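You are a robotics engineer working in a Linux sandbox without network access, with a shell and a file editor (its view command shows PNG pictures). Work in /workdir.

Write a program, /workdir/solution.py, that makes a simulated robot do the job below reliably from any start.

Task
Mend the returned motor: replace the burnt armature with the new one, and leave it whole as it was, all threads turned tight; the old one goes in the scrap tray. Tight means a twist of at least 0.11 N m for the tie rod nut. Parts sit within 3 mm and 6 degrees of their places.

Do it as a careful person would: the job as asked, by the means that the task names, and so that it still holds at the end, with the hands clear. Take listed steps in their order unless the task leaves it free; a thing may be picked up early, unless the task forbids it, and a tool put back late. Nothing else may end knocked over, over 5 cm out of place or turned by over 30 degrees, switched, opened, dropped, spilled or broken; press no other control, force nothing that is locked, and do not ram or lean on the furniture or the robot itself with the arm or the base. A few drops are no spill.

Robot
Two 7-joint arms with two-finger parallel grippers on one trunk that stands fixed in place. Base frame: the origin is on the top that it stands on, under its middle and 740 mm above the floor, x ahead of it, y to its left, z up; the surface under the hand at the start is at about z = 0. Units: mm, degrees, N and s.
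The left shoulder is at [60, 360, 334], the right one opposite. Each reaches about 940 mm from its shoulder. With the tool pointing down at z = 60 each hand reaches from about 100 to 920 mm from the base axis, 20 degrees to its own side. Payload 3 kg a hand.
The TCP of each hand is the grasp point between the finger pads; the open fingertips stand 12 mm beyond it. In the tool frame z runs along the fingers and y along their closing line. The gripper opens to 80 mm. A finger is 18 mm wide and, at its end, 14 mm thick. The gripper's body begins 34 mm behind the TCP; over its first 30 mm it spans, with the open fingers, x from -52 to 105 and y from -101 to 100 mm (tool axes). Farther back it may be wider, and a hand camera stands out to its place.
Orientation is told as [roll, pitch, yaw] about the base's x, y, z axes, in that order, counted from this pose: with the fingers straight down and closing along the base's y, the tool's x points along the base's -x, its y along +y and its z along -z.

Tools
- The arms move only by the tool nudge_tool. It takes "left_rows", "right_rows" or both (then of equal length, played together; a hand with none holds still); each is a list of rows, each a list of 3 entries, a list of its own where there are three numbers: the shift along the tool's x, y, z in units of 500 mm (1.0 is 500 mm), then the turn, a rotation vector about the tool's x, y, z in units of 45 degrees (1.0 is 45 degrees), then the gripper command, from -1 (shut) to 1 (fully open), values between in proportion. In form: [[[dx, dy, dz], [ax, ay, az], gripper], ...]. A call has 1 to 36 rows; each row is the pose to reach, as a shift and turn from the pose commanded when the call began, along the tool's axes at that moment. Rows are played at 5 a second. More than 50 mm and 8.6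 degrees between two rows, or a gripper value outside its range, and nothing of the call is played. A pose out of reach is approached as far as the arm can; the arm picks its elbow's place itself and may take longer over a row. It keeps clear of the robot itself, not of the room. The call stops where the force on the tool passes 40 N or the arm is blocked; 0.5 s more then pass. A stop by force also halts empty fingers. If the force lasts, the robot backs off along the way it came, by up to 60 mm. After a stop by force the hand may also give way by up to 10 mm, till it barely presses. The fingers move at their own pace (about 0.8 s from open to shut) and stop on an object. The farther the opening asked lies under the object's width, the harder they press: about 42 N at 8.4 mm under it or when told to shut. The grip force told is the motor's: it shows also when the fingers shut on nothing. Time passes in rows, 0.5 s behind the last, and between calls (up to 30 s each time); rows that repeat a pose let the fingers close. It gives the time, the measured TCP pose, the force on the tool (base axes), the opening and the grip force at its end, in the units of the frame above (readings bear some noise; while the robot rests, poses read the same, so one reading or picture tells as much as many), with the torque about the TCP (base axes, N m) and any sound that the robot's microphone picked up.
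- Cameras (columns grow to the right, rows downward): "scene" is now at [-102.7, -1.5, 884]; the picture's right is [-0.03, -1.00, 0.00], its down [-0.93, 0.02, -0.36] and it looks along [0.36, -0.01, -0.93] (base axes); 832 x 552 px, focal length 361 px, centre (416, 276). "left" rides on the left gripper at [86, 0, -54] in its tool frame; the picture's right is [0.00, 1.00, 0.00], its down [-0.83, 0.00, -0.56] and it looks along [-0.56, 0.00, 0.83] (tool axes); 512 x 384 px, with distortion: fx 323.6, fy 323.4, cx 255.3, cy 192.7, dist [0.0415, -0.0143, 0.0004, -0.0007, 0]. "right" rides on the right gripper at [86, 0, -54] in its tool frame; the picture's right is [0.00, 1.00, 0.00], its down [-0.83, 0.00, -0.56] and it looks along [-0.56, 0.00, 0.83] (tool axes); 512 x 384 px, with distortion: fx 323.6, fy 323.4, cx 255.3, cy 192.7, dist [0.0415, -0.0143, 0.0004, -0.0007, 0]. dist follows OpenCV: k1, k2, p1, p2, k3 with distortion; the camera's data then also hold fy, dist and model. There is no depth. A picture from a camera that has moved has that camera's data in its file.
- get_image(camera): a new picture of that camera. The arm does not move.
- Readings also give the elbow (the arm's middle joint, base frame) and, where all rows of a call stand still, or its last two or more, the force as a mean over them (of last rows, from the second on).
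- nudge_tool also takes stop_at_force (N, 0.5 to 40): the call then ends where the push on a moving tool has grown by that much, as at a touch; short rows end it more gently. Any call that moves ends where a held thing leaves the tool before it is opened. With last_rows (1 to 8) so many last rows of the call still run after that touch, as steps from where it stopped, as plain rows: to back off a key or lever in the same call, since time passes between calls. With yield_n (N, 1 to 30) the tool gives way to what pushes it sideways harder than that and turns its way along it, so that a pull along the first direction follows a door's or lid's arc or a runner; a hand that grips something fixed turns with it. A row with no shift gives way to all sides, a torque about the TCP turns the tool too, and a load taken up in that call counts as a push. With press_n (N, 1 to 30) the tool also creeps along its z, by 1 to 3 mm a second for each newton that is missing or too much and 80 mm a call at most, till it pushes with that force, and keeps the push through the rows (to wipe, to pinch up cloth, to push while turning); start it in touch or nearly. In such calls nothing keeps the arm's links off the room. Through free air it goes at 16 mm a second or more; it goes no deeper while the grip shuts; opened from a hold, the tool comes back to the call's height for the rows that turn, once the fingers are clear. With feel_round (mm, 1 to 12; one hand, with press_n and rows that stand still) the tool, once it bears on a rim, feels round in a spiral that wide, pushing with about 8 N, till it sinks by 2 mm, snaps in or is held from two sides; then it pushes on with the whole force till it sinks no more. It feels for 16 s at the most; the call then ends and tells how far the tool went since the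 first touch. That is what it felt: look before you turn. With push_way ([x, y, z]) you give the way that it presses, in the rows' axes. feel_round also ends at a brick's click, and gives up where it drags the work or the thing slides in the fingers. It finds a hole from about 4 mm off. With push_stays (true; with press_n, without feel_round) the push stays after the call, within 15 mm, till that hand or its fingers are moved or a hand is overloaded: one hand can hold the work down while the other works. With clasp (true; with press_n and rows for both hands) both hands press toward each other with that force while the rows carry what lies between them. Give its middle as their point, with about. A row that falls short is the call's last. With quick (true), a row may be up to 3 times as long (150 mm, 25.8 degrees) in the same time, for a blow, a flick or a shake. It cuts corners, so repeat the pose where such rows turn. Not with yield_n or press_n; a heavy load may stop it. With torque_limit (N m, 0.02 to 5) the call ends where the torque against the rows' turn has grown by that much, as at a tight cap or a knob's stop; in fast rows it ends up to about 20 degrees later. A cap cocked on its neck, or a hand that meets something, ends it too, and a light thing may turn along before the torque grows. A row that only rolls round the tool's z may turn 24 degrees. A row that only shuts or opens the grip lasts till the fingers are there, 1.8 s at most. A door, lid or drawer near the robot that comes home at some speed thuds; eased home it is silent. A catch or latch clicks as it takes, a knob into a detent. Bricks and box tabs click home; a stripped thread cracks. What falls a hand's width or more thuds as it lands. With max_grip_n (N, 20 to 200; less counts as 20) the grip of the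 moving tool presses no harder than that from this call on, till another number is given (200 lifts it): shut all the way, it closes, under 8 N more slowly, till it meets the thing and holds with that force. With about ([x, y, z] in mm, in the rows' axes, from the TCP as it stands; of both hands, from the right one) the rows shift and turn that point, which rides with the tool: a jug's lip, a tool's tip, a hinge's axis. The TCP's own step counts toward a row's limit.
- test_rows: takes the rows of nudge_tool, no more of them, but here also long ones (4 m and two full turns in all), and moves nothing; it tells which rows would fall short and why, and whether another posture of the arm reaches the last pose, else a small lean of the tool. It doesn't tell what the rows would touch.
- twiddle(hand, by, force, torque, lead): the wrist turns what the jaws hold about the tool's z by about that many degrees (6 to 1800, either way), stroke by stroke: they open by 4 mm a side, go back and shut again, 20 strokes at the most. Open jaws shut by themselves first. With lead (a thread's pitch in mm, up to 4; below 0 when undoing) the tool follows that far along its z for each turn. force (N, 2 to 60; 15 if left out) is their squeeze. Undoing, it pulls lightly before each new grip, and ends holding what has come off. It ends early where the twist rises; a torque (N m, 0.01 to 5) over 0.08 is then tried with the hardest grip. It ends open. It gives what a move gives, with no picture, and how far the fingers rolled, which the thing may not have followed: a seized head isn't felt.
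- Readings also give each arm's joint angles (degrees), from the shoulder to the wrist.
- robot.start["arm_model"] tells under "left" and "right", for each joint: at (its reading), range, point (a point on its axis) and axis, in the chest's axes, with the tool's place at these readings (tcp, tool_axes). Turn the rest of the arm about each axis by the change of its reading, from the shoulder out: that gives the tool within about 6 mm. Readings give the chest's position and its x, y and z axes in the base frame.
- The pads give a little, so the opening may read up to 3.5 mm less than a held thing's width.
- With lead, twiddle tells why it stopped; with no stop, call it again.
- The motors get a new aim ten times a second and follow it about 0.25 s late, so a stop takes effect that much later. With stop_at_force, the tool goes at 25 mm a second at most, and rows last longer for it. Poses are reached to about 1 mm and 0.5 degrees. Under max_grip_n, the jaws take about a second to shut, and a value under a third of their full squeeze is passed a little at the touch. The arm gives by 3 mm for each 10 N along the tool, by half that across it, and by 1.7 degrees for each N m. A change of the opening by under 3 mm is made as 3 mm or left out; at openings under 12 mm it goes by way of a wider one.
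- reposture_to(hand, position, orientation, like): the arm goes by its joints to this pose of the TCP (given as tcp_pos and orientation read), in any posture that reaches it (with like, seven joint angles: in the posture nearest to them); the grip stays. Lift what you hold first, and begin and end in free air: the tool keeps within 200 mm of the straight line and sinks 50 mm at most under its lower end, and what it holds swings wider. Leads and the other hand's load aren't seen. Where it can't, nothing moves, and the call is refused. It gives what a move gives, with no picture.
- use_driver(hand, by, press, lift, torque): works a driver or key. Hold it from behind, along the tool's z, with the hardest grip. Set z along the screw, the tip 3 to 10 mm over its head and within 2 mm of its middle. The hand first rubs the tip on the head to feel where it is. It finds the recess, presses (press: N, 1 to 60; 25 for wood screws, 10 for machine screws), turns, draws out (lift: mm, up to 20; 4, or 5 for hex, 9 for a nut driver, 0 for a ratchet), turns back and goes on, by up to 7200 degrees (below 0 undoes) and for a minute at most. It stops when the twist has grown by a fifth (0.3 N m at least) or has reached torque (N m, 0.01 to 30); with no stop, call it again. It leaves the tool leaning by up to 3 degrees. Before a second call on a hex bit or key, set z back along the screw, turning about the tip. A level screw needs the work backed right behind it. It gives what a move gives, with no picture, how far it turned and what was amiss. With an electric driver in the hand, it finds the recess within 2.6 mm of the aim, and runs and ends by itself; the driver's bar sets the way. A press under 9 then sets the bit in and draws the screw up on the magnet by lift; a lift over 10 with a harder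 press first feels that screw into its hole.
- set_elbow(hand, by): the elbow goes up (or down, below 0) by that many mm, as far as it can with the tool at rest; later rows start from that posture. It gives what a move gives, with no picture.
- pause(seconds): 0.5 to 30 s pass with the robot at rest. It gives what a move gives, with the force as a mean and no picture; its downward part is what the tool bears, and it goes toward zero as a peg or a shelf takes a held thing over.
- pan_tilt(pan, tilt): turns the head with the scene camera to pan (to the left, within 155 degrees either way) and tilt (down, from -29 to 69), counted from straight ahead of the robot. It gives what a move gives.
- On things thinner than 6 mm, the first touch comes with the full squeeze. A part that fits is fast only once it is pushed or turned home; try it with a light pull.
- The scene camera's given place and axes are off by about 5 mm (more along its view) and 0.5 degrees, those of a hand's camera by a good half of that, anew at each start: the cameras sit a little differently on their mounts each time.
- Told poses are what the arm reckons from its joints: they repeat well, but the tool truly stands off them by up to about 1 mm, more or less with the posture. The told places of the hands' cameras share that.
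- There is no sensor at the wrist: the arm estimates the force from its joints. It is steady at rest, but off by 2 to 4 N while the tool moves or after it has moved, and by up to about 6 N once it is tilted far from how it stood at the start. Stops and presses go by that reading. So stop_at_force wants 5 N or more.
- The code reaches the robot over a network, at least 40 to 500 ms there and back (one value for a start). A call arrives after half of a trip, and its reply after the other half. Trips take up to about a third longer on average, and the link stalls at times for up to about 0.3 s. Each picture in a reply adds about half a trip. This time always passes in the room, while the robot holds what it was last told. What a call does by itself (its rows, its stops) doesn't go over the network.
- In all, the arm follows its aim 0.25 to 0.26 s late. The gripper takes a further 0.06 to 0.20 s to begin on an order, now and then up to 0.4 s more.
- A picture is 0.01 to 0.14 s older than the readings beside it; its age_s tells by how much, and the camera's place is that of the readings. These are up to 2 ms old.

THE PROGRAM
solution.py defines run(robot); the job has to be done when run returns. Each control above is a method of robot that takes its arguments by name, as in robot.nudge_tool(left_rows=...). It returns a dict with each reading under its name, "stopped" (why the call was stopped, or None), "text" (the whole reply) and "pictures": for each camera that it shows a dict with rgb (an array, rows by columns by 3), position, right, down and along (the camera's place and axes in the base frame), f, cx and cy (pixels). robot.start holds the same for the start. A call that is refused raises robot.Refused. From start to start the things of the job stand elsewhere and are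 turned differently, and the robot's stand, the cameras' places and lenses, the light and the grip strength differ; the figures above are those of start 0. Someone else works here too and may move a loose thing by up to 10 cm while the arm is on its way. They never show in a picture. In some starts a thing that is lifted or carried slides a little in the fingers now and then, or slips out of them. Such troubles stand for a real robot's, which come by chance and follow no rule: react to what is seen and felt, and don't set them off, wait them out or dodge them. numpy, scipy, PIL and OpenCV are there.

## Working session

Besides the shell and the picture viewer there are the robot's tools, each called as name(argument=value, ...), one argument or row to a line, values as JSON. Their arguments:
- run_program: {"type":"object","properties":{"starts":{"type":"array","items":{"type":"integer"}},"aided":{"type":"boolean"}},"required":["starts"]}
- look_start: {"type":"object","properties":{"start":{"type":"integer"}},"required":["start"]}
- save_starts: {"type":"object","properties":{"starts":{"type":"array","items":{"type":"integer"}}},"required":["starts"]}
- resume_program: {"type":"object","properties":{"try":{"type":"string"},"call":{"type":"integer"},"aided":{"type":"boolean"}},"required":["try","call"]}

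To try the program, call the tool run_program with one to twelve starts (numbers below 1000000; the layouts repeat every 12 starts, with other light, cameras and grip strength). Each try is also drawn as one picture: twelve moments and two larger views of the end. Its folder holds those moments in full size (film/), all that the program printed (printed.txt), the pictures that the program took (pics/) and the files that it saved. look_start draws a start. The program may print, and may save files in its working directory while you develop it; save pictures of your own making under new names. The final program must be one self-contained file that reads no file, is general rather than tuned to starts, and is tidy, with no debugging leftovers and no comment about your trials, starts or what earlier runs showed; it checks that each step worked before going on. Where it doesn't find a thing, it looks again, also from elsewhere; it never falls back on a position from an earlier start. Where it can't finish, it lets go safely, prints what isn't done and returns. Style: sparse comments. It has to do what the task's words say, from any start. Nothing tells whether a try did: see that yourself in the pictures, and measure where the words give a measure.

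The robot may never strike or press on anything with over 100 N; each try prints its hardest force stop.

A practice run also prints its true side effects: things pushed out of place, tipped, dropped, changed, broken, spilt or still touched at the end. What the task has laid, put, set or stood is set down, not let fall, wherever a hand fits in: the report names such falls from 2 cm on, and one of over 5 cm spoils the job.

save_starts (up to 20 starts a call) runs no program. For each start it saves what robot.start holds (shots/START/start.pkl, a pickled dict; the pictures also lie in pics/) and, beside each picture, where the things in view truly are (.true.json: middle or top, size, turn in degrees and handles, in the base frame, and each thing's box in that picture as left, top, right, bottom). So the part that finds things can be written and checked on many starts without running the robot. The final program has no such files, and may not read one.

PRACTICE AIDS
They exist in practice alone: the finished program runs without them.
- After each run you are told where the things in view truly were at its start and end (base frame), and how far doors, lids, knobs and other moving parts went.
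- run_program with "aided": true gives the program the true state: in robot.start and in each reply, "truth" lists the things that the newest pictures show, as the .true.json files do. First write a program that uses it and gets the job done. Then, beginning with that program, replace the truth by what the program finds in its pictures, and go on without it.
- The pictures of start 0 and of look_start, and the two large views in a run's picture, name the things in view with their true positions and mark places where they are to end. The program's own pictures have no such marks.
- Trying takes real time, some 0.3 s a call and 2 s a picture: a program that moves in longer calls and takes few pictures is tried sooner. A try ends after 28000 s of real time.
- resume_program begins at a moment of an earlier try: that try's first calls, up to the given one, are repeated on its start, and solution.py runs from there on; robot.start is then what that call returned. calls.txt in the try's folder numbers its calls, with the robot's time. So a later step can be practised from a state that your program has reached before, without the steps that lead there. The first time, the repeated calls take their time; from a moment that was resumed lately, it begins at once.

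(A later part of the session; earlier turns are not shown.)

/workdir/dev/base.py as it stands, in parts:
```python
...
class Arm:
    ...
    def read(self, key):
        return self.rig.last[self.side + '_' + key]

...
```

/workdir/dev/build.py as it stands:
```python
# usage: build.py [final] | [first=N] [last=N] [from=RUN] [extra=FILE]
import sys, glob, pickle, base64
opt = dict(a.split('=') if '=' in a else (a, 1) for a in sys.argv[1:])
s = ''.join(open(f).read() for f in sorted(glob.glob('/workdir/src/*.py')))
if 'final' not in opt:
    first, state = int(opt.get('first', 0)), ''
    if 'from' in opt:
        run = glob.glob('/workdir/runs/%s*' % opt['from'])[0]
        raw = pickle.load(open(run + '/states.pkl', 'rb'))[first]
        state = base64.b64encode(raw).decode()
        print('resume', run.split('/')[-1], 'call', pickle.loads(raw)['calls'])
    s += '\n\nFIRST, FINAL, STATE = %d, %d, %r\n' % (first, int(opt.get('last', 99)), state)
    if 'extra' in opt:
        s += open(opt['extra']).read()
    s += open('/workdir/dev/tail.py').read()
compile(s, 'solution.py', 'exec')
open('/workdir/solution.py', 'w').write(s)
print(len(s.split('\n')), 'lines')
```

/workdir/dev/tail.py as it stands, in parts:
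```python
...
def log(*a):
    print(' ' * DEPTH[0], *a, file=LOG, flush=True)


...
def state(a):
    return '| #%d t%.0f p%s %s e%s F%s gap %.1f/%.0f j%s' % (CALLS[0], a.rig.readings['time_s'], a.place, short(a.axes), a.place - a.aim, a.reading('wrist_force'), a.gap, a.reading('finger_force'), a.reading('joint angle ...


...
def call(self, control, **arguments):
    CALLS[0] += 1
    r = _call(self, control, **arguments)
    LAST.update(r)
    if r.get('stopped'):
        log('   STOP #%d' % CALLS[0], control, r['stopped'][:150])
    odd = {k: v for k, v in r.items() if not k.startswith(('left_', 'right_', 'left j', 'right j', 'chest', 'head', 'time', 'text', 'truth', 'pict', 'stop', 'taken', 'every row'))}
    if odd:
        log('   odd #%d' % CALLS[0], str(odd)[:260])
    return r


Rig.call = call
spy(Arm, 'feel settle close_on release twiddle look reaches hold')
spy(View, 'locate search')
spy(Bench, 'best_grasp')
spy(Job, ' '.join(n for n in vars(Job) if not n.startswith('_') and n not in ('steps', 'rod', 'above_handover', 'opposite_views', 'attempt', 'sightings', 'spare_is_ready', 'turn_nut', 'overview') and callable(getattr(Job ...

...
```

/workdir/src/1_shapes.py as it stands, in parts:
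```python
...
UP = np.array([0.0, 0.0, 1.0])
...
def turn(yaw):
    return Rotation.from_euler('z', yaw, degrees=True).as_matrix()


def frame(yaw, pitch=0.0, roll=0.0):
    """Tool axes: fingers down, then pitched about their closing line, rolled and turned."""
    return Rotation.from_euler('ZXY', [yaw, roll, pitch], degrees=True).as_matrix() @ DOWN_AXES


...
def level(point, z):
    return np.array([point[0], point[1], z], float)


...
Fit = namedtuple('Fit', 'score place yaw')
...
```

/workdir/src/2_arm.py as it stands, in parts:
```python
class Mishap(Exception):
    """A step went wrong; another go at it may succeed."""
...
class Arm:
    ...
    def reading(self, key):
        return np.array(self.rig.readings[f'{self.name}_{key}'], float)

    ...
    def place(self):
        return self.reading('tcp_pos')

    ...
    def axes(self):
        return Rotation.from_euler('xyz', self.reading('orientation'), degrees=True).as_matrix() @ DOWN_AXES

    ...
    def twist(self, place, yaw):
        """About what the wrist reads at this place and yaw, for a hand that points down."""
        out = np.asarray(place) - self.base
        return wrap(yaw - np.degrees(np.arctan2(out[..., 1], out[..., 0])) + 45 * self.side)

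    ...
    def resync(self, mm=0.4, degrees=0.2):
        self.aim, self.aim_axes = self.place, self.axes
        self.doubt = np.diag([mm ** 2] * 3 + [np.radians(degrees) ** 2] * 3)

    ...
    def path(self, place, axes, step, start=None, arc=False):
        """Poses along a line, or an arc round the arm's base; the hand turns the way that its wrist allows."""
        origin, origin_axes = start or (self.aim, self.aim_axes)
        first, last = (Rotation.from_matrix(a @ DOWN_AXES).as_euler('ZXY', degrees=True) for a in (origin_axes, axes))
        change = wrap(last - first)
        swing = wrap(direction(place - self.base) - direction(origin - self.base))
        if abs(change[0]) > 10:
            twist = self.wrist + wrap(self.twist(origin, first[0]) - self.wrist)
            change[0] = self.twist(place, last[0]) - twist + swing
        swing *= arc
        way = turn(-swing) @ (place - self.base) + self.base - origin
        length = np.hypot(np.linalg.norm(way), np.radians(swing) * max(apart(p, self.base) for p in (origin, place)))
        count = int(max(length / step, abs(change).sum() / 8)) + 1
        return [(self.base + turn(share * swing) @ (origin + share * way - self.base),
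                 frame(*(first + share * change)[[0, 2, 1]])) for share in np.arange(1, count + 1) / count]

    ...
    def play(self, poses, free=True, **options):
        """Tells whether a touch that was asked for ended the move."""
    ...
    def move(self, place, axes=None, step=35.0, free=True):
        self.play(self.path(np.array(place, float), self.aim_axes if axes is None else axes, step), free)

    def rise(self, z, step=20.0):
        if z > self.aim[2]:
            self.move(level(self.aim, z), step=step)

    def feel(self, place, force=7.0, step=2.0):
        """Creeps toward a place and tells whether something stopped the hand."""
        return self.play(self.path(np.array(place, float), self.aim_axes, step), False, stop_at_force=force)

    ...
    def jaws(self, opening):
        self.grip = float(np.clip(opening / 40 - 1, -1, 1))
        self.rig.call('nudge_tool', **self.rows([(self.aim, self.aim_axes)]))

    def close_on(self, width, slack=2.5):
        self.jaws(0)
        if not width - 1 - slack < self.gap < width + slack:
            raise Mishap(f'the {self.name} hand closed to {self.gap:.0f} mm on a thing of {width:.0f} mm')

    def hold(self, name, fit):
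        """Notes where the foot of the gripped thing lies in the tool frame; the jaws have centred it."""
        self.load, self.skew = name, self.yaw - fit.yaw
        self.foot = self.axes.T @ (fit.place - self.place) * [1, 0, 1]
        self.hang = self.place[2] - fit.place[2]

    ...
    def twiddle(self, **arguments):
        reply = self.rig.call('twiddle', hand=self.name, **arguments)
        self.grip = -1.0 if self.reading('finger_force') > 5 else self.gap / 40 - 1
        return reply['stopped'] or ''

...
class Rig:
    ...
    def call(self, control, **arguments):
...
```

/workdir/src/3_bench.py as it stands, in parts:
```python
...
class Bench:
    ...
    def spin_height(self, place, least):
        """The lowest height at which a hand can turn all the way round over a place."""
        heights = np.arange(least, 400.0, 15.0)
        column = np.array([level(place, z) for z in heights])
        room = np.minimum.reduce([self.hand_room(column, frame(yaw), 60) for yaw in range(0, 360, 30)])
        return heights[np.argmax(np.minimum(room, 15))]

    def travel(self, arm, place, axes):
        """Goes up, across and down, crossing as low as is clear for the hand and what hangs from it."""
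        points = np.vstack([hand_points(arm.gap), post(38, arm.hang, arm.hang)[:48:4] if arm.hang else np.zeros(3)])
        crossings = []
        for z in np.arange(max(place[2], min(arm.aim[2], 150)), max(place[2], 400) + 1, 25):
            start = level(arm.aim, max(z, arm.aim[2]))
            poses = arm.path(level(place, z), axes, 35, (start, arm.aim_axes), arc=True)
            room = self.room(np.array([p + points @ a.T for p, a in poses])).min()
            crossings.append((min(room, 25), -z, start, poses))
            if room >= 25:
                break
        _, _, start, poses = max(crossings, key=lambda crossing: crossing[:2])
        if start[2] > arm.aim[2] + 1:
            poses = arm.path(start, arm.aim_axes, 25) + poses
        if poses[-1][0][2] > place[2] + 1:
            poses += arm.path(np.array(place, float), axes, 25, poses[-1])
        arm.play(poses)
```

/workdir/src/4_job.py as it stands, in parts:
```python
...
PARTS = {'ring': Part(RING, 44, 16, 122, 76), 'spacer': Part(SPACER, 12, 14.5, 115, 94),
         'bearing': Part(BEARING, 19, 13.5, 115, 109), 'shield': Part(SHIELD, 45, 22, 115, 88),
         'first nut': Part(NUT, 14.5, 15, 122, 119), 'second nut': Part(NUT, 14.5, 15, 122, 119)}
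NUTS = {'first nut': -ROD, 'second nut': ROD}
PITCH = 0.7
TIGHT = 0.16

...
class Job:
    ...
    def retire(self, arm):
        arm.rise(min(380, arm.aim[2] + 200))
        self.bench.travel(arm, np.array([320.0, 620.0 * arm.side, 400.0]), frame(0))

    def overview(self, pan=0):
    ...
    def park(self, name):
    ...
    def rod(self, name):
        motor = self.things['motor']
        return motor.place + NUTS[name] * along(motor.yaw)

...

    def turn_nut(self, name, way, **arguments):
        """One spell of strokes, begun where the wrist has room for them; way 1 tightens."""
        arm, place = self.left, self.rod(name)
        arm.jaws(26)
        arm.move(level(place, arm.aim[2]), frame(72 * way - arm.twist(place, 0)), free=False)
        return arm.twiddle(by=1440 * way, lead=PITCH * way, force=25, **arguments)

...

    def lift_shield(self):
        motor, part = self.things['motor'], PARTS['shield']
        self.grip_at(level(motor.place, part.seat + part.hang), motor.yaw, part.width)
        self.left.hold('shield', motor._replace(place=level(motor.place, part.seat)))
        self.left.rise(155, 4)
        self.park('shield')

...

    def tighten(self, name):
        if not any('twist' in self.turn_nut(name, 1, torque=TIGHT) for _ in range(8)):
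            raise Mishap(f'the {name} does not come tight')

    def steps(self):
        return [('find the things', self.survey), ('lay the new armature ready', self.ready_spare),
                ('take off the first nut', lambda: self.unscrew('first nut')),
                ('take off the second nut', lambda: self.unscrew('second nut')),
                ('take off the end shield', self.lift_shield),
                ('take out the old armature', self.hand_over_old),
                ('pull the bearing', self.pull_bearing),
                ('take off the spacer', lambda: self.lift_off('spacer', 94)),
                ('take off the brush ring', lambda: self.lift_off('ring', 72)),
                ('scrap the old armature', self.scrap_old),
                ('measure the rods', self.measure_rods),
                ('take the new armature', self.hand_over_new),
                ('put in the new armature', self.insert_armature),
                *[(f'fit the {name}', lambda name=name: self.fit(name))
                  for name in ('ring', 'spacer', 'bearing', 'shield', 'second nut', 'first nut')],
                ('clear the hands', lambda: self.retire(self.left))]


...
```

View /tmp/s.png

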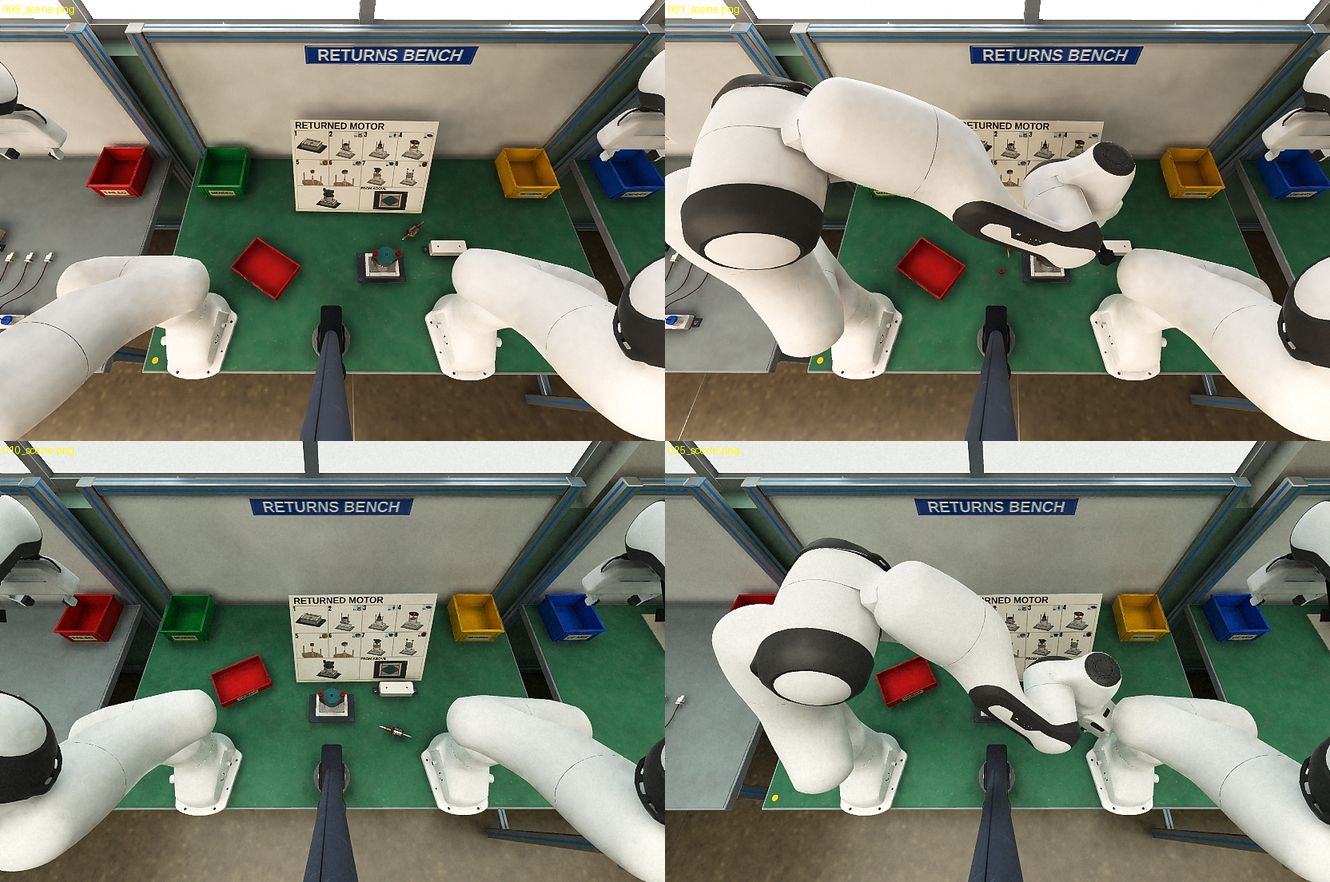

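```bash
cd /workdir; for s in 2 7; do sed -n '/STEP 2/,/STEP 4/p' runs/020_start$s/log.txt | grep  "L\.\|odd" | cut -c1-200; done; sed -n '/STEP 1/,/STEP 2/p' runs/020_start7/log.txt | grep  "L\.\|truth\|!!\|search" | cut -c1-180
```

```text
  L.feel([ 211.03 -118.81  130.  ]) -> False | #38 t95 p[ 211.1 -118.8  129.8] ypr[170.5   0.1  -0.3] e[ 0.07  0.01 -0.2 ] F[-0.5 -0.4  1.5] gap 26.1/0 j[ -17    7 -122]
     odd #41 {'fingers rolled': -970.0, 'strokes': 6}
  L.twiddle(by=-1440 lead=-0.70 force=25 torque=0.40) ->  | #41 t164 p[ 210.7 -117.5  132. ] ypr[60.6 -0.1  0.3] e[0. 0. 0.] F[-1.5 -2.  -0.4] gap 24.1/0 j[-41  20 118]
     odd #44 {'fingers rolled': -970.0, 'strokes': 6}
  L.twiddle(by=-1440 lead=-0.70 force=25 torque=0.40) ->  | #44 t238 p[ 210.3 -119.2  134.3] ypr[60.3  0.2  0.6] e[0. 0. 0.] F[-2.1 -0.1 -2.1] gap 24.1/0 j[-39  19 119]
     odd #47 {'fingers rolled': -250.0, 'strokes': 2}
  L.twiddle(by=-1440 lead=-0.70 force=25 torque=0.40) -> it has come off its thread and is still held | #47 t257 p[ 210.8 -119.2  140.8] ypr[60.4 -0.1 -0.2] e[0. 0. 0.] F[-1.8  0.  -1.6] gap 14.0/24 j
  L.hold(first nut Fit(1.00 [ 210.8 -119.2  125.8] 0.0)) -> None | #47 t257 p[ 210.8 -119.2  140.8] ypr[60.4 -0.1 -0.2] e[0. 0. 0.] F[-1.8  0.  -1.6] gap 14.0/24 j[-46  20 118]
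    L.reaches([196. -14.  15.] ypr[-60.   0.   0.]) -> True | #49 t259 p[ 210.1 -119.3  164.7] ypr[60.4 -0.1 -0.2] e[-0.45 -0.06 -0.2 ] F[-2.   0.5 -3. ] gap 14.0/24 j[-57  20 118]
    L.feel([196. -14.  13.]) -> True | #51 t269 p[196.  -14.2  15.4] ypr[-59.8  -0.1  -0.1] e[0. 0. 0.] F[-0.9  0.3  0. ] gap 14.0/24 j[-29  59 -33]
    L.release(30.50) -> None | #52 t270 p[195.9 -14.2  15.3] ypr[-59.8  -0.1  -0.1] e[-0.1  0.  -0.1] F[-1.1  0.4 -0.8] gap 30.0/0 j[-29  59 -33]
  L.feel([ 211.03 -180.81  130.  ]) -> False | #56 t281 p[ 211.4 -181.1  130. ] ypr[168.7   0.    0.1] e[ 0.37 -0.29  0.  ] F[-1.6  0.6 -1.2] gap 26.0/0 j[ -36   24 -133]
     odd #59 {'fingers rolled': -370.0, 'strokes': 6}
  L.twiddle(by=-1440 lead=-0.70 force=25 torque=0.40) ->  | #59 t350 p[ 211.3 -181.1  130.7] ypr[179.   -0.2   0.5] e[0. 0. 0.] F[-3.4  0.8 -1.3] gap 23.4/0 j[ 29 -18 -94]
     odd #62 {'fingers rolled': -950.0, 'strokes': 6}
  L.twiddle(by=-1440 lead=-0.70 force=25 torque=0.40) ->  | #62 t416 p[ 211.3 -180.7  133.5] ypr[39.3 -0.5  0.3] e[0. 0. 0.] F[-2.6 -0.7  0.9] gap 24.1/0 j[  5  -4 116]
     odd #65 {'fingers rolled': -940.0, 'strokes': 6}
  L.twiddle(by=-1440 lead=-0.70 force=25 torque=0.40) -> it has come off its thread and is still held | #65 t485 p[ 210.8 -181.   140.4] ypr[28.9 -0.3  0.2] e[0. 0. 0.] F[-2.3  1.  -3.1] gap 14.4/25 j
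  L.hold(second nut Fit(1.00 [ 210.8 -181.   125.4] 0.0)) -> None | #65 t485 p[ 210.8 -181.   140.4] ypr[28.9 -0.3  0.2] e[0. 0. 0.] F[-2.3  1.  -3.1] gap 14.4/25 j[ 10  -6 107]
    L.reaches([ 352. -230.   15.] ypr[-0.  0.  0.]) -> True | #67 t487 p[ 211.1 -180.7  165.1] ypr[28.9 -0.3  0.3] e[0.19 0.2  0.07] F[-3.6  1.  -3.1] gap 14.4/25 j[ 11  -5 107]
       odd #68 {'left hand out of reach, approached as far as the arm can': 'row 4 (row 4: the arm would meet the other arm; short by 18.0 mm and 0.0 degrees)'}
  L.feel([209.43  81.19 130.  ]) -> False | #49 t111 p[209.1  81.  130.5] ypr[-178.8    0.2    0. ] e[-0.33 -0.19  0.5 ] F[0.4 2.3 1.6] gap 26.1/0 j[  20   12 -125]
     odd #52 {'fingers rolled': -980.0, 'strokes': 6}
  L.twiddle(by=-1440 lead=-0.70 force=25 torque=0.40) ->  | #52 t179 p[209.2  81.2 132.9] ypr[81.9  0.2  0.5] e[0. 0. 0.] F[2.  2.3 0. ] gap 24.1/0 j[ 57  40 115]
     odd #55 {'fingers rolled': -980.0, 'strokes': 6}
  L.twiddle(by=-1440 lead=-0.70 force=25 torque=0.40) ->  | #55 t253 p[209.4  80.8 134.8] ypr[81.5 -0.5  0.3] e[0. 0. 0.] F[1.4 2.  0.3] gap 24.1/0 j[ 53  35 119]
     odd #58 {'fingers rolled': -440.0, 'strokes': 3}
  L.twiddle(by=-1440 lead=-0.70 force=25 torque=0.40) -> it has come off its thread and is still held | #58 t285 p[209.8  81.6 140. ] ypr[81.3  0.1  0.2] e[0. 0. 0.] F[1.2 1.8 0. ] gap 14.2/22 j[ 58  
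  L.hold(first nut Fit(1.00 [209.8  81.6 125. ] 0.0)) -> None | #58 t285 p[209.8  81.6 140. ] ypr[81.3  0.1  0.2] e[0. 0. 0.] F[1.2 1.8 0. ] gap 14.2/22 j[ 58  42 113]
    L.reaches([ 184. -122.   15.] ypr[-0.  0.  0.]) -> True | #60 t287 p[209.5  81.6 165.5] ypr[81.3 -0.   0.3] e[-0.2   0.01  0.33] F[ 1.   3.7 -0.2] gap 13.9/39 j[ 62  50 108]
    L.feel([ 184. -122.   13.]) -> True | #62 t296 p[ 184.2 -121.8   15.9] ypr[-0.   0.  -0.2] e[0. 0. 0.] F[0.  0.9 1.3] gap 13.9/39 j[144  52  38]
    L.release(30.50) -> None | #63 t297 p[ 184.3 -121.8   15.8] ypr[-0.  -0.1 -0.2] e[ 0.1  0.  -0.1] F[0.2 0.8 0.8] gap 31.0/0 j[144  52  38]
  L.feel([209.17  19.19 130.  ]) -> False | #67 t311 p[209.3  18.6 130.8] ypr[176.8   0.   -0.1] e[ 0.13 -0.59  0.8 ] F[1.1 1.9 0.7] gap 25.8/0 j[ 92 -56 -77]
     odd #70 {'fingers rolled': -930.0, 'strokes': 6}
  L.twiddle(by=-1440 lead=-0.70 force=25 torque=0.40) ->  | #70 t378 p[210.5  18.7 132.1] ypr[26.9 -0.1 -0.2] e[0. 0. 0.] F[1.1 3.  0.1] gap 24.4/0 j[112 -25 110]
     odd #73 {'fingers rolled': -920.0, 'strokes': 6}
  L.twiddle(by=-1440 lead=-0.70 force=25 torque=0.40) ->  | #73 t450 p[209.   18.8 133.7] ypr[17.2 -0.3 -0.5] e[0. 0. 0.] F[0.7 2.3 0.7] gap 24.4/0 j[111 -28 103]
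     odd #76 {'fingers rolled': -380.0, 'strokes': 3}
  L.twiddle(by=-1440 lead=-0.70 force=25 torque=0.40) -> it has come off its thread and is still held | #76 t480 p[209.3  18.3 138.9] ypr[16.7 -0.2 -0.1] e[0. 0. 0.] F[ 0.3  2.6 -0.2] gap 14.2/22 j[11
  L.hold(second nut Fit(1.00 [209.3  18.3 123.9] 0.0)) -> None | #76 t480 p[209.3  18.3 138.9] ypr[16.7 -0.2 -0.1] e[0. 0. 0.] F[ 0.3  2.6 -0.2] gap 14.2/22 j[112 -29 104]
    L.reaches([ 136. -146.   15.] ypr[-150.    0.    0.]) -> True | #78 t482 p[209.7  18.1 165.5] ypr[16.7 -0.2 -0.1] e[ 0.26 -0.13  0.33] F[-0.3  2.5  0. ] gap 13.9/38 j[117 -33 106]
    L.feel([ 136. -146.   13.]) -> False | #81 t497 p[ 136.6 -146.1   14.9] ypr[-150.2    0.    -0.1] e[ 0.6 -0.1  1.9] F[1.7 2.  5.3] gap 13.9/39 j[ 61 -80 -20]
    L.release(30.50) -> None | #82 t499 p[ 136.4 -146.2   14.8] ypr[-150.2    0.    -0.2] e[ 0.4 -0.2  1.8] F[1.4 0.7 1. ] gap 30.7/0 j[ 61 -80 -20]
    L.look() ->  | #15 t30 p[229.4 -40.4 160.6] ypr[158.2   1.7   0. ] e[-0.13 -0.42 -0.29] F[0.4 2.3 0.9] gap 80.0/0 j[  20   -1 -133]
    L.look() ->  | #17 t37 p[229.2 -39.5 161.3] ypr[-22.   2.   0.] e[-0.28  0.38  0.25] F[0.3 1.7 0.7] gap 80.0/0 j[31  3 41]
  L.reaches([274.13 -24.95  19.  ] ypr[-2. 15.  0.]) -> True | #18 t37 p[229.2 -39.5 161.3] ypr[-22.   2.   0.] e[-0.28  0.38  0.25] F[0.3 1.7 0.7] gap 80.0/0 j[31  3 41]
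   L.look() ->  | #21 t42 p[273.8 -24.5  64.3] ypr[-2.2 15.1 -0.1] e[-0.23  0.39  0.27] F[0.2 1.4 0.3] gap 33.9/0 j[23  9 45]
         truth new armature [276.0, -55.0, 15.0] yaw 98.0 tilt 90
   !! take(L armature ARMATURE Grasp([47.  0. 19.] [  5.  34. -20.  15.   0.  16.])) the armature has moved 
  !! ready_spare() the armature has moved 
    L.look() ->  | #23 t44 p[229.7 -39.4 160.8] ypr[-22.    2.    0.2] e[ 0.22  0.08 -0.16] F[ 1.   1.6 -1.8] gap 33.9/0 j[31  3 42]
   L.reaches([229.44 -39.5  290.  ] ypr[-112.   30.    0.]) -> True | #24 t44 p[229.7 -39.4 160.8] ypr[-22.    2.    0.2] e[ 0.22  0.08 -0.16] F[ 1.   1.6 -1.8] gap 33.9/0 j[31  3 
   L.look() ->  | #26 t50 p[229.8 -39.5 290.1] ypr[-112.    30.     0.2] e[ 0.31 -0.    0.08] F[ 0.4  1.8 -0.5] gap 33.9/0 j[ 29 -16 -31]
   search(ARMATURE [229.44 -39.5    0.  ] 160 <function Job.sightings.<locals>.<lambda> at 0x7f88d6a03c40>) -> Fit(0.83 [268.11 -55.35   0.  ] 7.5) 
    L.look() ->  | #28 t54 p[268.  -55.7 130.6] ypr[-18.3   0.    0.1] e[-0.09 -0.32 -0.35] F[ 1.6  1.3 -1. ] gap 33.9/0 j[22 -6 49]
    L.look() ->  | #30 t60 p[268.8 -55.2 131. ] ypr[161.5   0.2   0.1] e[ 0.6   0.14 -0.01] F[ 2.   2.3 -1.3] gap 33.9/0 j[  44  -15 -124]
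  L.reaches([300.22 -51.    19.  ] ypr[ 7.9 15.   0. ]) -> True | #31 t60 p[268.8 -55.2 131. ] ypr[161.5   0.2   0.1] e[ 0.6   0.14 -0.01] F[ 2.   2.3 -1.3] gap 33.9/0 j[  44  -15 
   L.look() ->  | #34 t69 p[300.3 -50.3  63.6] ypr[ 8.  15.1  0. ] e[ 0.09  0.61 -0.33] F[-0.8  1.2  0.1] gap 26.1/0 j[20 11 52]
   L.feel([300.22 -51.    19.  ]) -> False | #35 t74 p[300.2 -51.   19.5] ypr[ 7.9 15.   0. ] e[-0.02  0.    0.5 ] F[0.2 0.  1.6] gap 26.1/0 j[18 10 52]
   L.close_on(12.50) -> None | #36 t75 p[300.3 -50.9  19.6] ypr[ 7.9 15.   0. ] e[0.08 0.1  0.6 ] F[0.4 0.3 1.9] gap 12.2/39 j[18 10 52]
   L.hold(armature Fit(0.69 [269.52 -55.28   0.  ] 7.9)) -> None | #36 t75 p[300.3 -50.9  19.6] ypr[ 7.9 15.   0. ] e[0.08 0.1  0.6 ] F[0.4 0.3 1.9] gap 12.2/39 j[18 10 52]
   L.reaches([ 313.15 -305.5    19.  ] ypr[-150.   15.    0.]) -> True | #38 t77 p[300.4 -50.8  59.1] ypr[ 8. 15.  0.] e[0.16 0.18 0.09] F[ 0.1  1.4 -1.9] gap 12.2/39 j[20 11 52]
   L.feel([ 313.15 -305.5    17.  ]) -> True | #40 t89 p[ 313.1 -306.    19.5] ypr[-150.    14.9   -0.1] e[0. 0. 0.] F[0.4 2.  0.4] gap 12.2/39 j[ 26 -45 -53]
   L.release(26.50) -> None | #41 t90 p[ 313.1 -306.    19.4] ypr[-150.    14.9   -0.1] e[ 0.   0.  -0.1] F[0.3 1.8 0.2] gap 26.1/1 j[ 26 -45 -53]
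    L.look() ->  | #44 t94 p[ 340.4 -289.5   85.4] ypr[158.   -0.1  -0.2] e[ 0.26  0.4  -0.44] F[0.3 2.1 0. ] gap 26.1/0 j[  41  -42 -113]
          truth new armature [331.0, -287.0, 15.0] yaw 124.0 tilt 90
    L.look() ->  | #46 t100 p[ 339.5 -290.1   86.4] ypr[-21.6  -0.2   0. ] e[-0.37 -0.09  0.3 ] F[-0.1  2.2  0.9] gap 26.1/0 j[ 12 -12  52]
```

```bash
cd /workdir
python - <<'EOF'
p='/workdir/src/2_arm.py'; s=open(p).read()
s=s.replace('''        return [(self.base + turn(share * swing) @ (origin + share * way - self.base),
''','''        limit = [max(430, origin[0], place[0]), np.inf, np.inf]
        return [(np.minimum(self.base + turn(share * swing) @ (origin + share * way - self.base), limit),
''')
s=s.replace('''    def feel(self''','''    def roll(self, angle, pitch=0.0, step=22.0, **options):
        """Turns the hand clockwise about its own axis, advancing as on a thread of this pitch."""
        angles = np.linspace(0, angle, int(abs(angle) / step) + 2)[1:]
        return self.play([(self.aim + self.aim_axes[:, 2] * pitch * a / 360, self.aim_axes @ turn(a)) for a in angles],
                         False, **options)

    def straighten(self):
        """Lifts the elbow back over the line from shoulder to wrist when it has wandered off."""
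        out = level(self.place - 210 * self.axes[:, 2] - self.base, 0)
        if abs(np.cross(out, self.reading('elbow') - self.base)[2]) > 70 * np.linalg.norm(out):
            self.rig.call('set_elbow', hand=self.name, by=300)
            self.resync()

    def feel(self''')
open(p,'w').write(s)
p='/workdir/src/3_bench.py'; s=open(p).read()
s=s.replace("heights = np.arange(least, 400.0, 15.0)","heights = least + np.arange(0, 240, 15)")
s=s.replace('''        arm.play(poses)
''','''        arm.play(poses)
        arm.straighten()
''')
open(p,'w').write(s)
p='/workdir/src/4_job.py'; s=open(p).read()
s=s.replace('''        arm.rise(min(380, arm.aim[2] + 200))
        self.bench.travel(arm, np.array([320.0, 620.0 * arm.side, 400.0]), frame(0))
''','''        rest = np.array([20.0, 860.0 * arm.side, 400.0])
        self.bench.travel(arm, rest, frame(-arm.twist(rest, 0)))
''')
old=s[s.index("    def turn_nut("):s.index("    def lift_shield(")]
new='''    def over_nut(self, name, z, twist):
        return level(self.rod(name), z), frame(twist - self.left.twist(self.rod(name), 0))

    def unscrew(self, name):
        arm = self.left
        arm.jaws(24)
        self.bench.travel(arm, *self.over_nut(name, 160, -STROKE / 2))
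        if arm.feel(level(self.rod(name), 130)):
            raise Mishap(f'the fingers did not pass the {name}')
        for _ in range(9):
            arm.close_on(PARTS[name].width)
            arm.roll(-STROKE, PITCH)
            arm.jaws(24)
            arm.roll(STROKE)
        if not any('come off' in arm.twiddle(by=-720, lead=-PITCH, force=40, torque=0.4) for _ in range(6)):
            raise Mishap(f'the {name} does not come off')
        arm.hold(name, Fit(1, arm.place - PARTS[name].hang * UP, 0))
        arm.rise(165, 5)
        self.park(name)

'''
s=s.replace(old,new)
s=s.replace("PITCH = 0.7\n","PITCH, STROKE = 0.7, 260.0\n")
old=s[s.index("    def tighten("):s.index("    def steps(")]
new='''    def tighten(self, name):
        arm = self.left
        arm.move(*self.over_nut(name, 134, STROKE / 2), free=False)
        for _ in range(14):
            arm.close_on(PARTS[name].width)
            met = arm.roll(STROKE, PITCH, torque_limit=0.06)
            if met:
                break
            arm.jaws(24)
            arm.roll(-STROKE)
        arm.twiddle(by=360, lead=PITCH, force=40, torque=TIGHT)

'''
s=s.replace(old,new)
open(p,'w').write(s)
p='/workdir/dev/tail.py'; s=open(p).read()
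s=s.replace("'turn_nut', ","'over_nut', ").replace("reaches hold'","reaches hold roll'")
s=s.replace("F%s gap","F%s T%.2f gap").replace("a.reading('wrist_force'), a.gap","a.reading('wrist_force'), a.reading('torque')[2], a.gap")
s=s.replace("    if r.get('stopped'):","    if control == 'set_elbow':\n        log('   elbow', state(getattr(self, arguments['hand'])))\n    if r.get('stopped'):")
open(p,'w').write(s)
EOF
python dev/build.py last=12
```

```text
1150 lines
```

run_program(
  starts=[0,2,7],
  aided=true,
)

```text
start 0: the program ran to its end; ended at 73 s after 30 calls; force stops 0; side effects: none; picture: runs/021_start0/film.png
truly, at the start (base frame, mm): motor housing middle [210.0, 0.0, 76.0], turned -90.0 degrees; new armature middle [131.0, -195.0, 15.0], turned -110.0 degrees; brush ring middle [210.0, 0.0, 82.0], turned -90.0 degrees; end shield middle [210.0, 0.0, 101.0], turned -90.0 degrees; tie rod nut middle [210.0, 31.0, 122.0], turned -90.0 degrees; tie rod nut middle [210.0, -31.0, 122.0], turned -90.0 degrees; scrap tray top [304.0, 300.0, 4.0], turned -63.0 degrees; returned motor leaflet middle [400.0, -90.0, 133.0], turned -89.0 degrees; parts bin middle [545.0, 520.0, 35.0], turned -90.0 degrees; scrap tray middle [304.0, 300.0, 15.0], turned -63.0 degrees
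truly, at the end (base frame, mm): motor housing middle [210.0, 0.0, 76.0], turned -90.0 degrees; new armature middle [131.0, -195.0, 15.0], turned -110.0 degrees; scrap tray top [304.0, 300.0, 4.0], turned -63.0 degrees; returned motor leaflet middle [400.0, -90.0, 133.0], turned -89.0 degrees
Trouble at "find the things": the left hand fell short of its aim
Trouble at "lay the new armature ready": the left hand fell short of its aim
Trouble at "lay the new armature ready": the left hand fell short of its aim
Trouble at "lay the new armature ready": the left hand fell short of its aim
CRASH m.play(poses)
    ~~~~~~~~^^^^^^^
  File "solution.py", line 360, in play
    self.track(*batch[-1], free)
    ~~~~~~~~~~^^^^^^^^^^^^^^^^^^
  File "solution.py", line 314, in track
    raise Mishap(f'the {self.name} hand fell short of its aim')
<run_path>.Mishap: the left hand fell short of its aim

start 2: the program ran to its end; ended at 216 s after 95 calls; force stops 0; side effects: none; picture: runs/021_start2/film.png
truly, at the start (base frame, mm): motor housing middle [210.0, -150.0, 76.0], turned -90.0 degrees; new armature middle [332.0, -263.0, 15.0], turned 130.0 degrees; brush ring middle [210.0, -150.0, 82.0], turned -90.0 degrees; end shield middle [210.0, -150.0, 101.0], turned -90.0 degrees; tie rod nut middle [210.0, -119.0, 122.0], turned -90.0 degrees; tie rod nut middle [210.0, -181.0, 122.0], turned -90.0 degrees; scrap tray top [204.0, 197.0, 4.0], turned -124.0 degrees; returned motor leaflet middle [501.0, -91.0, 133.0], turned -91.0 degrees; scrap tray middle [204.0, 197.0, 15.0], turned -124.0 degrees
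truly, at the end (base frame, mm): motor housing middle [210.0, -150.0, 76.0], turned -90.0 degrees; new armature middle [287.0, -27.0, 15.0], turned 90.0 degrees; brush ring middle [210.0, -150.0, 82.0], turned -90.0 degrees; end shield middle [210.0, -150.0, 102.0], turned -90.0 degrees; tie rod nut middle [196.0, -2.0, 7.0], turned -97.0 degrees; tie rod nut middle [210.0, -181.0, 122.0], turned -90.0 degrees; burnt armature middle [210.0, -150.0, 64.0], turned -90.0 degrees; scrap tray top [204.0, 197.0, 4.0], turned -124.0 degrees; returned motor leaflet middle [501.0, -91.0, 133.0], turned -91.0 degrees; scrap tray middle [204.0, 197.0, 15.0], turned -124.0 degrees
Trouble at "take off the second nut": the left hand fell short of its aim
Trouble at "take off the second nut": the left hand fell short of its aim
Trouble at "take off the second nut": the left hand fell short of its aim
CRASH m.play(poses)
    ~~~~~~~~^^^^^^^
  File "solution.py", line 360, in play
    self.track(*batch[-1], free)
    ~~~~~~~~~~^^^^^^^^^^^^^^^^^^
  File "solution.py", line 314, in track
    raise Mishap(f'the {self.name} hand fell short of its aim')
<run_path>.Mishap: the left hand fell short of its aim

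start 7: the program ran to its end; ended at 96 s after 48 calls; force stops 0; side effects: none; picture: runs/021_start7/film.png
truly, at the start (base frame, mm): motor housing middle [210.0, 50.0, 76.0], turned -90.0 degrees; new armature middle [236.0, -38.0, 15.0], turned -162.0 degrees; brush ring middle [210.0, 50.0, 82.0], turned -90.0 degrees; end shield middle [210.0, 50.0, 101.0], turned -90.0 degrees; tie rod nut middle [210.0, 81.0, 122.0], turned -90.0 degrees; tie rod nut middle [210.0, 19.0, 122.0], turned -90.0 degrees; scrap tray top [321.0, 361.0, 4.0], turned -87.0 degrees; returned motor leaflet middle [457.0, -4.0, 133.0], turned -78.0 degrees; parts bin middle [545.0, 570.0, 35.0], turned -90.0 degrees; scrap tray middle [321.0, 361.0, 15.0], turned -87.0 degrees
truly, at the end (base frame, mm): motor housing middle [210.0, 50.0, 76.0], turned -90.0 degrees; new armature middle [175.0, -150.0, 15.0], turned -88.0 degrees; scrap tray top [321.0, 361.0, 4.0], turned -87.0 degrees; returned motor leaflet middle [457.0, -4.0, 133.0], turned -78.0 degrees
Trouble at "take off the first nut": the left hand fell short of its aim
Trouble at "take off the first nut": the left hand fell short of its aim
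Trouble at "take off the first nut": the left hand fell short of its aim
CRASH m.play(poses)
    ~~~~~~~~^^^^^^^
  File "solution.py", line 360, in play
    self.track(*batch[-1], free)
    ~~~~~~~~~~^^^^^^^^^^^^^^^^^^
  File "solution.py", line 314, in track
    raise Mishap(f'the {self.name} hand fell short of its aim')
<run_path>.Mishap: the left hand fell short of its aim
```

```bash
cd /workdir; for s in 0 2 7; do echo == $s; grep -B2 "odd.*reach,\|elbow" runs/021_start$s/log.txt | grep -v "locate\|truth\|^--" | cut -c1-230 | head -24; done; sed -n '/STEP 2/,/STEP 3/p' runs/021_start2/log.txt | grep "roll\|twiddle\|odd" | cut -c1-180 | sed -n '1,4p;17,24p'
```

```text
== 0
 > survey()
  > retire(R)
      elbow | #3 t12 p[  21.2 -859.5  400.3] ypr[-49.5  -0.3   0.1] e[ 0.54  0.71 -0.12] F[-1.  -2.3  1.4] T-0.07 gap 80.0/0 j[-45 -11 -35]
      odd #3 {'right hand out of reach, approached as far as the arm can': 'row 1'}
  > retire(L)
      elbow | #6 t20 p[ 20.8 859.8 400.3] ypr[49.8  0.2 -0.1] e[ 1.24  0.1  -0.06] F[-0.3  0.7  0.4] T0.03 gap 80.0/0 j[-40  -9 -37]
      odd #6 {'left hand out of reach, approached as far as the arm can': 'row 1'}
  search(TRAY [250.   0.   0.] 420) -> Fit(0.89 [303.04 303.13   0.  ] 116.7) 
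  search(ARMATURE [250.   0.   0.] 420) -> Fit(0.83 [ 128.32 -197.47    0.  ] 68.8) 
     elbow | #19 t56 p[211.8   3.5 299.9] ypr[-89.7  -0.   -0.1] e[ 0.98 -0.05 -0.03] F[-0.9  0.6  0.7] T0.04 gap 80.0/0 j[ 22  12 -32]
     odd #19 {'left hand out of reach, approached as far as the arm can': 'row 1'}
  > find(L armature ARMATURE)
   > measure(L ARMATURE Fit(0.83 [ 128.55 -201.27    0.  ] 68.9) 14)
       odd #25 {'left hand out of reach, approached as far as the arm can': 'row 7 (row 7: the arm would meet the other arm; short by 18.0 mm and 1.0 degrees)'}
  > find(L armature ARMATURE)
   > measure(L ARMATURE Fit(0.83 [ 128.55 -201.27    0.  ] 68.9) 14)
       odd #26 {'left hand out of reach, approached as far as the arm can': 'row 1 (row 1: the arm would meet the other arm; short by 17.0 mm and 1.0 degrees)'}
  > find(L armature ARMATURE)
   > measure(L ARMATURE Fit(0.83 [ 128.55 -201.27    0.  ] 68.9) 14)
       odd #27 {'left hand out of reach, approached as far as the arm can': 'row 1 (row 1: the arm would meet the other arm; short by 18.0 mm and 1.0 degrees)'}
== 2
 > survey()
  > retire(R)
      elbow | #3 t7 p[  20.1 -859.9  400.2] ypr[-49.4  -0.1   0. ] e[-0.02  0.15 -0.06] F[-0.3 -0.4  0.3] T-0.19 gap 80.0/0 j[-45 -11 -36]
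      odd #3 {'right hand out of reach, approached as far as the arm can': 'row 1'}
  > retire(L)
      elbow | #7 t20 p[ 21.7 860.  400.3] ypr[49.5  0.  -0.1] e[ 1.19 -0.1   0.07] F[-0.4 -1.4 -1.3] T0.26 gap 80.0/0 j[-40  -9 -37]
      odd #7 {'left hand out of reach, approached as far as the arm can': 'row 1'}
   L.look() ->  | #14 t36 p[ 207.6 -150.3  185.3] ypr[-28.6   0.3   0.1] e[-0.34 -0.41  0.1 ] F[-0.6  0.8 -1.3] T-0.04 gap 80.0/0 j[ 37 -10  52]
      elbow | #16 t43 p[ 208.2 -150.1  184.9] ypr[151.2   0.    0. ] e[-0.23 -0.39 -0.16] F[-1.2 -0.2 -0.8] T0.16 gap 80.0/0 j[  55  -20 -120]
      odd #16 {'left hand out of reach, approached as far as the arm can': 'row 1'}
  > find(L armature ARMATURE)
   > measure(L ARMATURE Fit(0.80 [ 330.13 -260.37    0.  ] 311.9) 14)
       elbow | #19 t52 p[ 330.8 -259.9  116.2] ypr[158.6  -0.1  -0. ] e[0.91 0.55 0.47] F[-1.4 -0.2 -1.8] T0.05 gap 80.0/0 j[  18  -16 -125]
       odd #19 {'left hand out of reach, approached as far as the arm can': 'row 1'}
   < spot_for -> Fit(17.03 [196.  -2.   0.] 300.0) 
   > set_down(L [196.  -2.  15.] ypr[-60.   0.   0.] 30.50)
       elbow | #83 t201 p[195.9  -1.8  50.1] ypr[-59.7   0.    0.1] e[0.01 0.25 0.22] F[-0.2 -0.3 -2.5] T0.17 gap 14.0/28 j[-109  -83   63]
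       odd #83 {'left hand out of reach, approached as far as the arm can': 'row 1'}
 ==== STEP 3 take off the second nut after call 86 t 208.3
 > unscrew(second nut)
     odd #88 {'left hand out of reach, approached as far as the arm can': 'row 15 (row 15: joint 1 at its end (1 is at the shoulder); short by 3.0 mm and 2.0 degrees)'}
 ==== STEP 3 take off the second nut after call 88 t 212.9
 > unscrew(second nut)
     odd #90 {'left hand out of reach, approached as far as the arm can': 'row 1 (row 1: joint 1 at its end (1 is at the shoulder); short by 7.0 mm and 6.0 degrees)'}
== 7
 > survey()
  > retire(R)
      elbow | #4 t12 p[  20.7 -859.9  399.9] ypr[-49.7   0.1  -0.2] e[ 0.52  0.1  -0.03] F[-1.8 -0.7 -0.1] T0.01 gap 80.0/0 j[-29  -6 -39]
      odd #4 {'right hand out of reach, approached as far as the arm can': 'row 1'}
  search(TRAY [250.   0.   0.] 420) -> Fit(0.73 [329.52 370.91   0.  ] 92.9) 
  search(ARMATURE [250.   0.   0.] 420) -> Fit(0.70 [237.13 -34.82   0.  ] 18.5) 
     elbow | #11 t32 p[217.5  56.3 300.2] ypr[-90.   0.   0.] e[0.6  0.39 0.06] F[0.9 3.2 0.6] T0.06 gap 80.0/0 j[  4   3 -30]
     odd #11 {'left hand out of reach, approached as far as the arm can': 'row 1'}
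 ==== STEP 2 take off the first nut after call 39 t 87.6
 > unscrew(first nut)
     odd #41 {'left hand out of reach, approached as far as the arm can': 'row 7 (row 7: the arm would meet the other arm; short by 3.0 mm and 0.0 degrees)'}
 ==== STEP 2 take off the first nut after call 41 t 91.2
 > unscrew(first nut)
     odd #43 {'left hand out of reach, approached as far as the arm can': 'row 1 (row 1: the arm would meet the other arm; short by 19.0 mm and 0.0 degrees)'}
 ==== STEP 2 take off the first nut after call 43 t 93.0
 > unscrew(first nut)
     odd #45 {'left hand out of reach, approached as far as the arm can': 'row 1 (row 1: the arm would meet the other arm; short by 19.0 mm and 0.0 degrees)'}
  L.roll(-260.00 0.70) -> False | #44 t112 p[ 211.3 -119.   131.1] ypr[12.6  0.1  0.1] e[ 0.1  -0.13  0.59] F[-2.5 -0.8 -0.9] T0.04 gap 14.0/28 j[-27  12  76]
  L.roll(260.00) -> False | #46 t116 p[ 211.6 -119.1  130.8] ypr[112.1   0.1   0. ] e[ 0.4  -0.23  0.29] F[-2.7  0.1 -0.8] T0.12 gap 24.1/0 j[   5   -2 -173]
  L.roll(-260.00 0.70) -> False | #48 t120 p[ 211.  -118.6  131. ] ypr[12.6  0.2  0.2] e[-0.2   0.27 -0.01] F[-2.4 -0.4 -1. ] T0.06 gap 14.0/28 j[-26  11  76]
  L.roll(260.00) -> False | #50 t124 p[ 211.2 -118.9  131. ] ypr[112.3  -0.1  -0.2] e[-0.   -0.03 -0.01] F[-2.1 -0.1 -0.4] T0.12 gap 24.1/0 j[   7   -3 -172]
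  L.roll(-260.00 0.70) -> False | #76 t178 p[ 210.7 -118.6  134.2] ypr[12.6  0.  -0.1] e[-0.5   0.27 -0.35] F[-0.9 -0.6 -0.6] T0.16 gap 14.2/28 j[-27  11  77]
  L.roll(260.00) -> False | #78 t182 p[ 210.5 -118.8  134.1] ypr[112.3  -0.1  -0.2] e[-0.7   0.07 -0.45] F[-0.4  0.  -1.7] T0.18 gap 24.2/0 j[   8   -3 -172]
     STOP #79 twiddle it has come off its thread and is still held
     odd #79 {'fingers rolled': -310.0, 'strokes': 2}
  L.twiddle(by=-720 lead=-0.70 force=40 torque=0.40) -> it has come off its thread and is still held | #79 t193 p[ 210.2 -119.2  140. ] ypr[62.3  0.   0.1] e[0. 0. 0.] F[-0.8  0.4 
       odd #83 {'left hand out of reach, approached as far as the arm can': 'row 1'}
```

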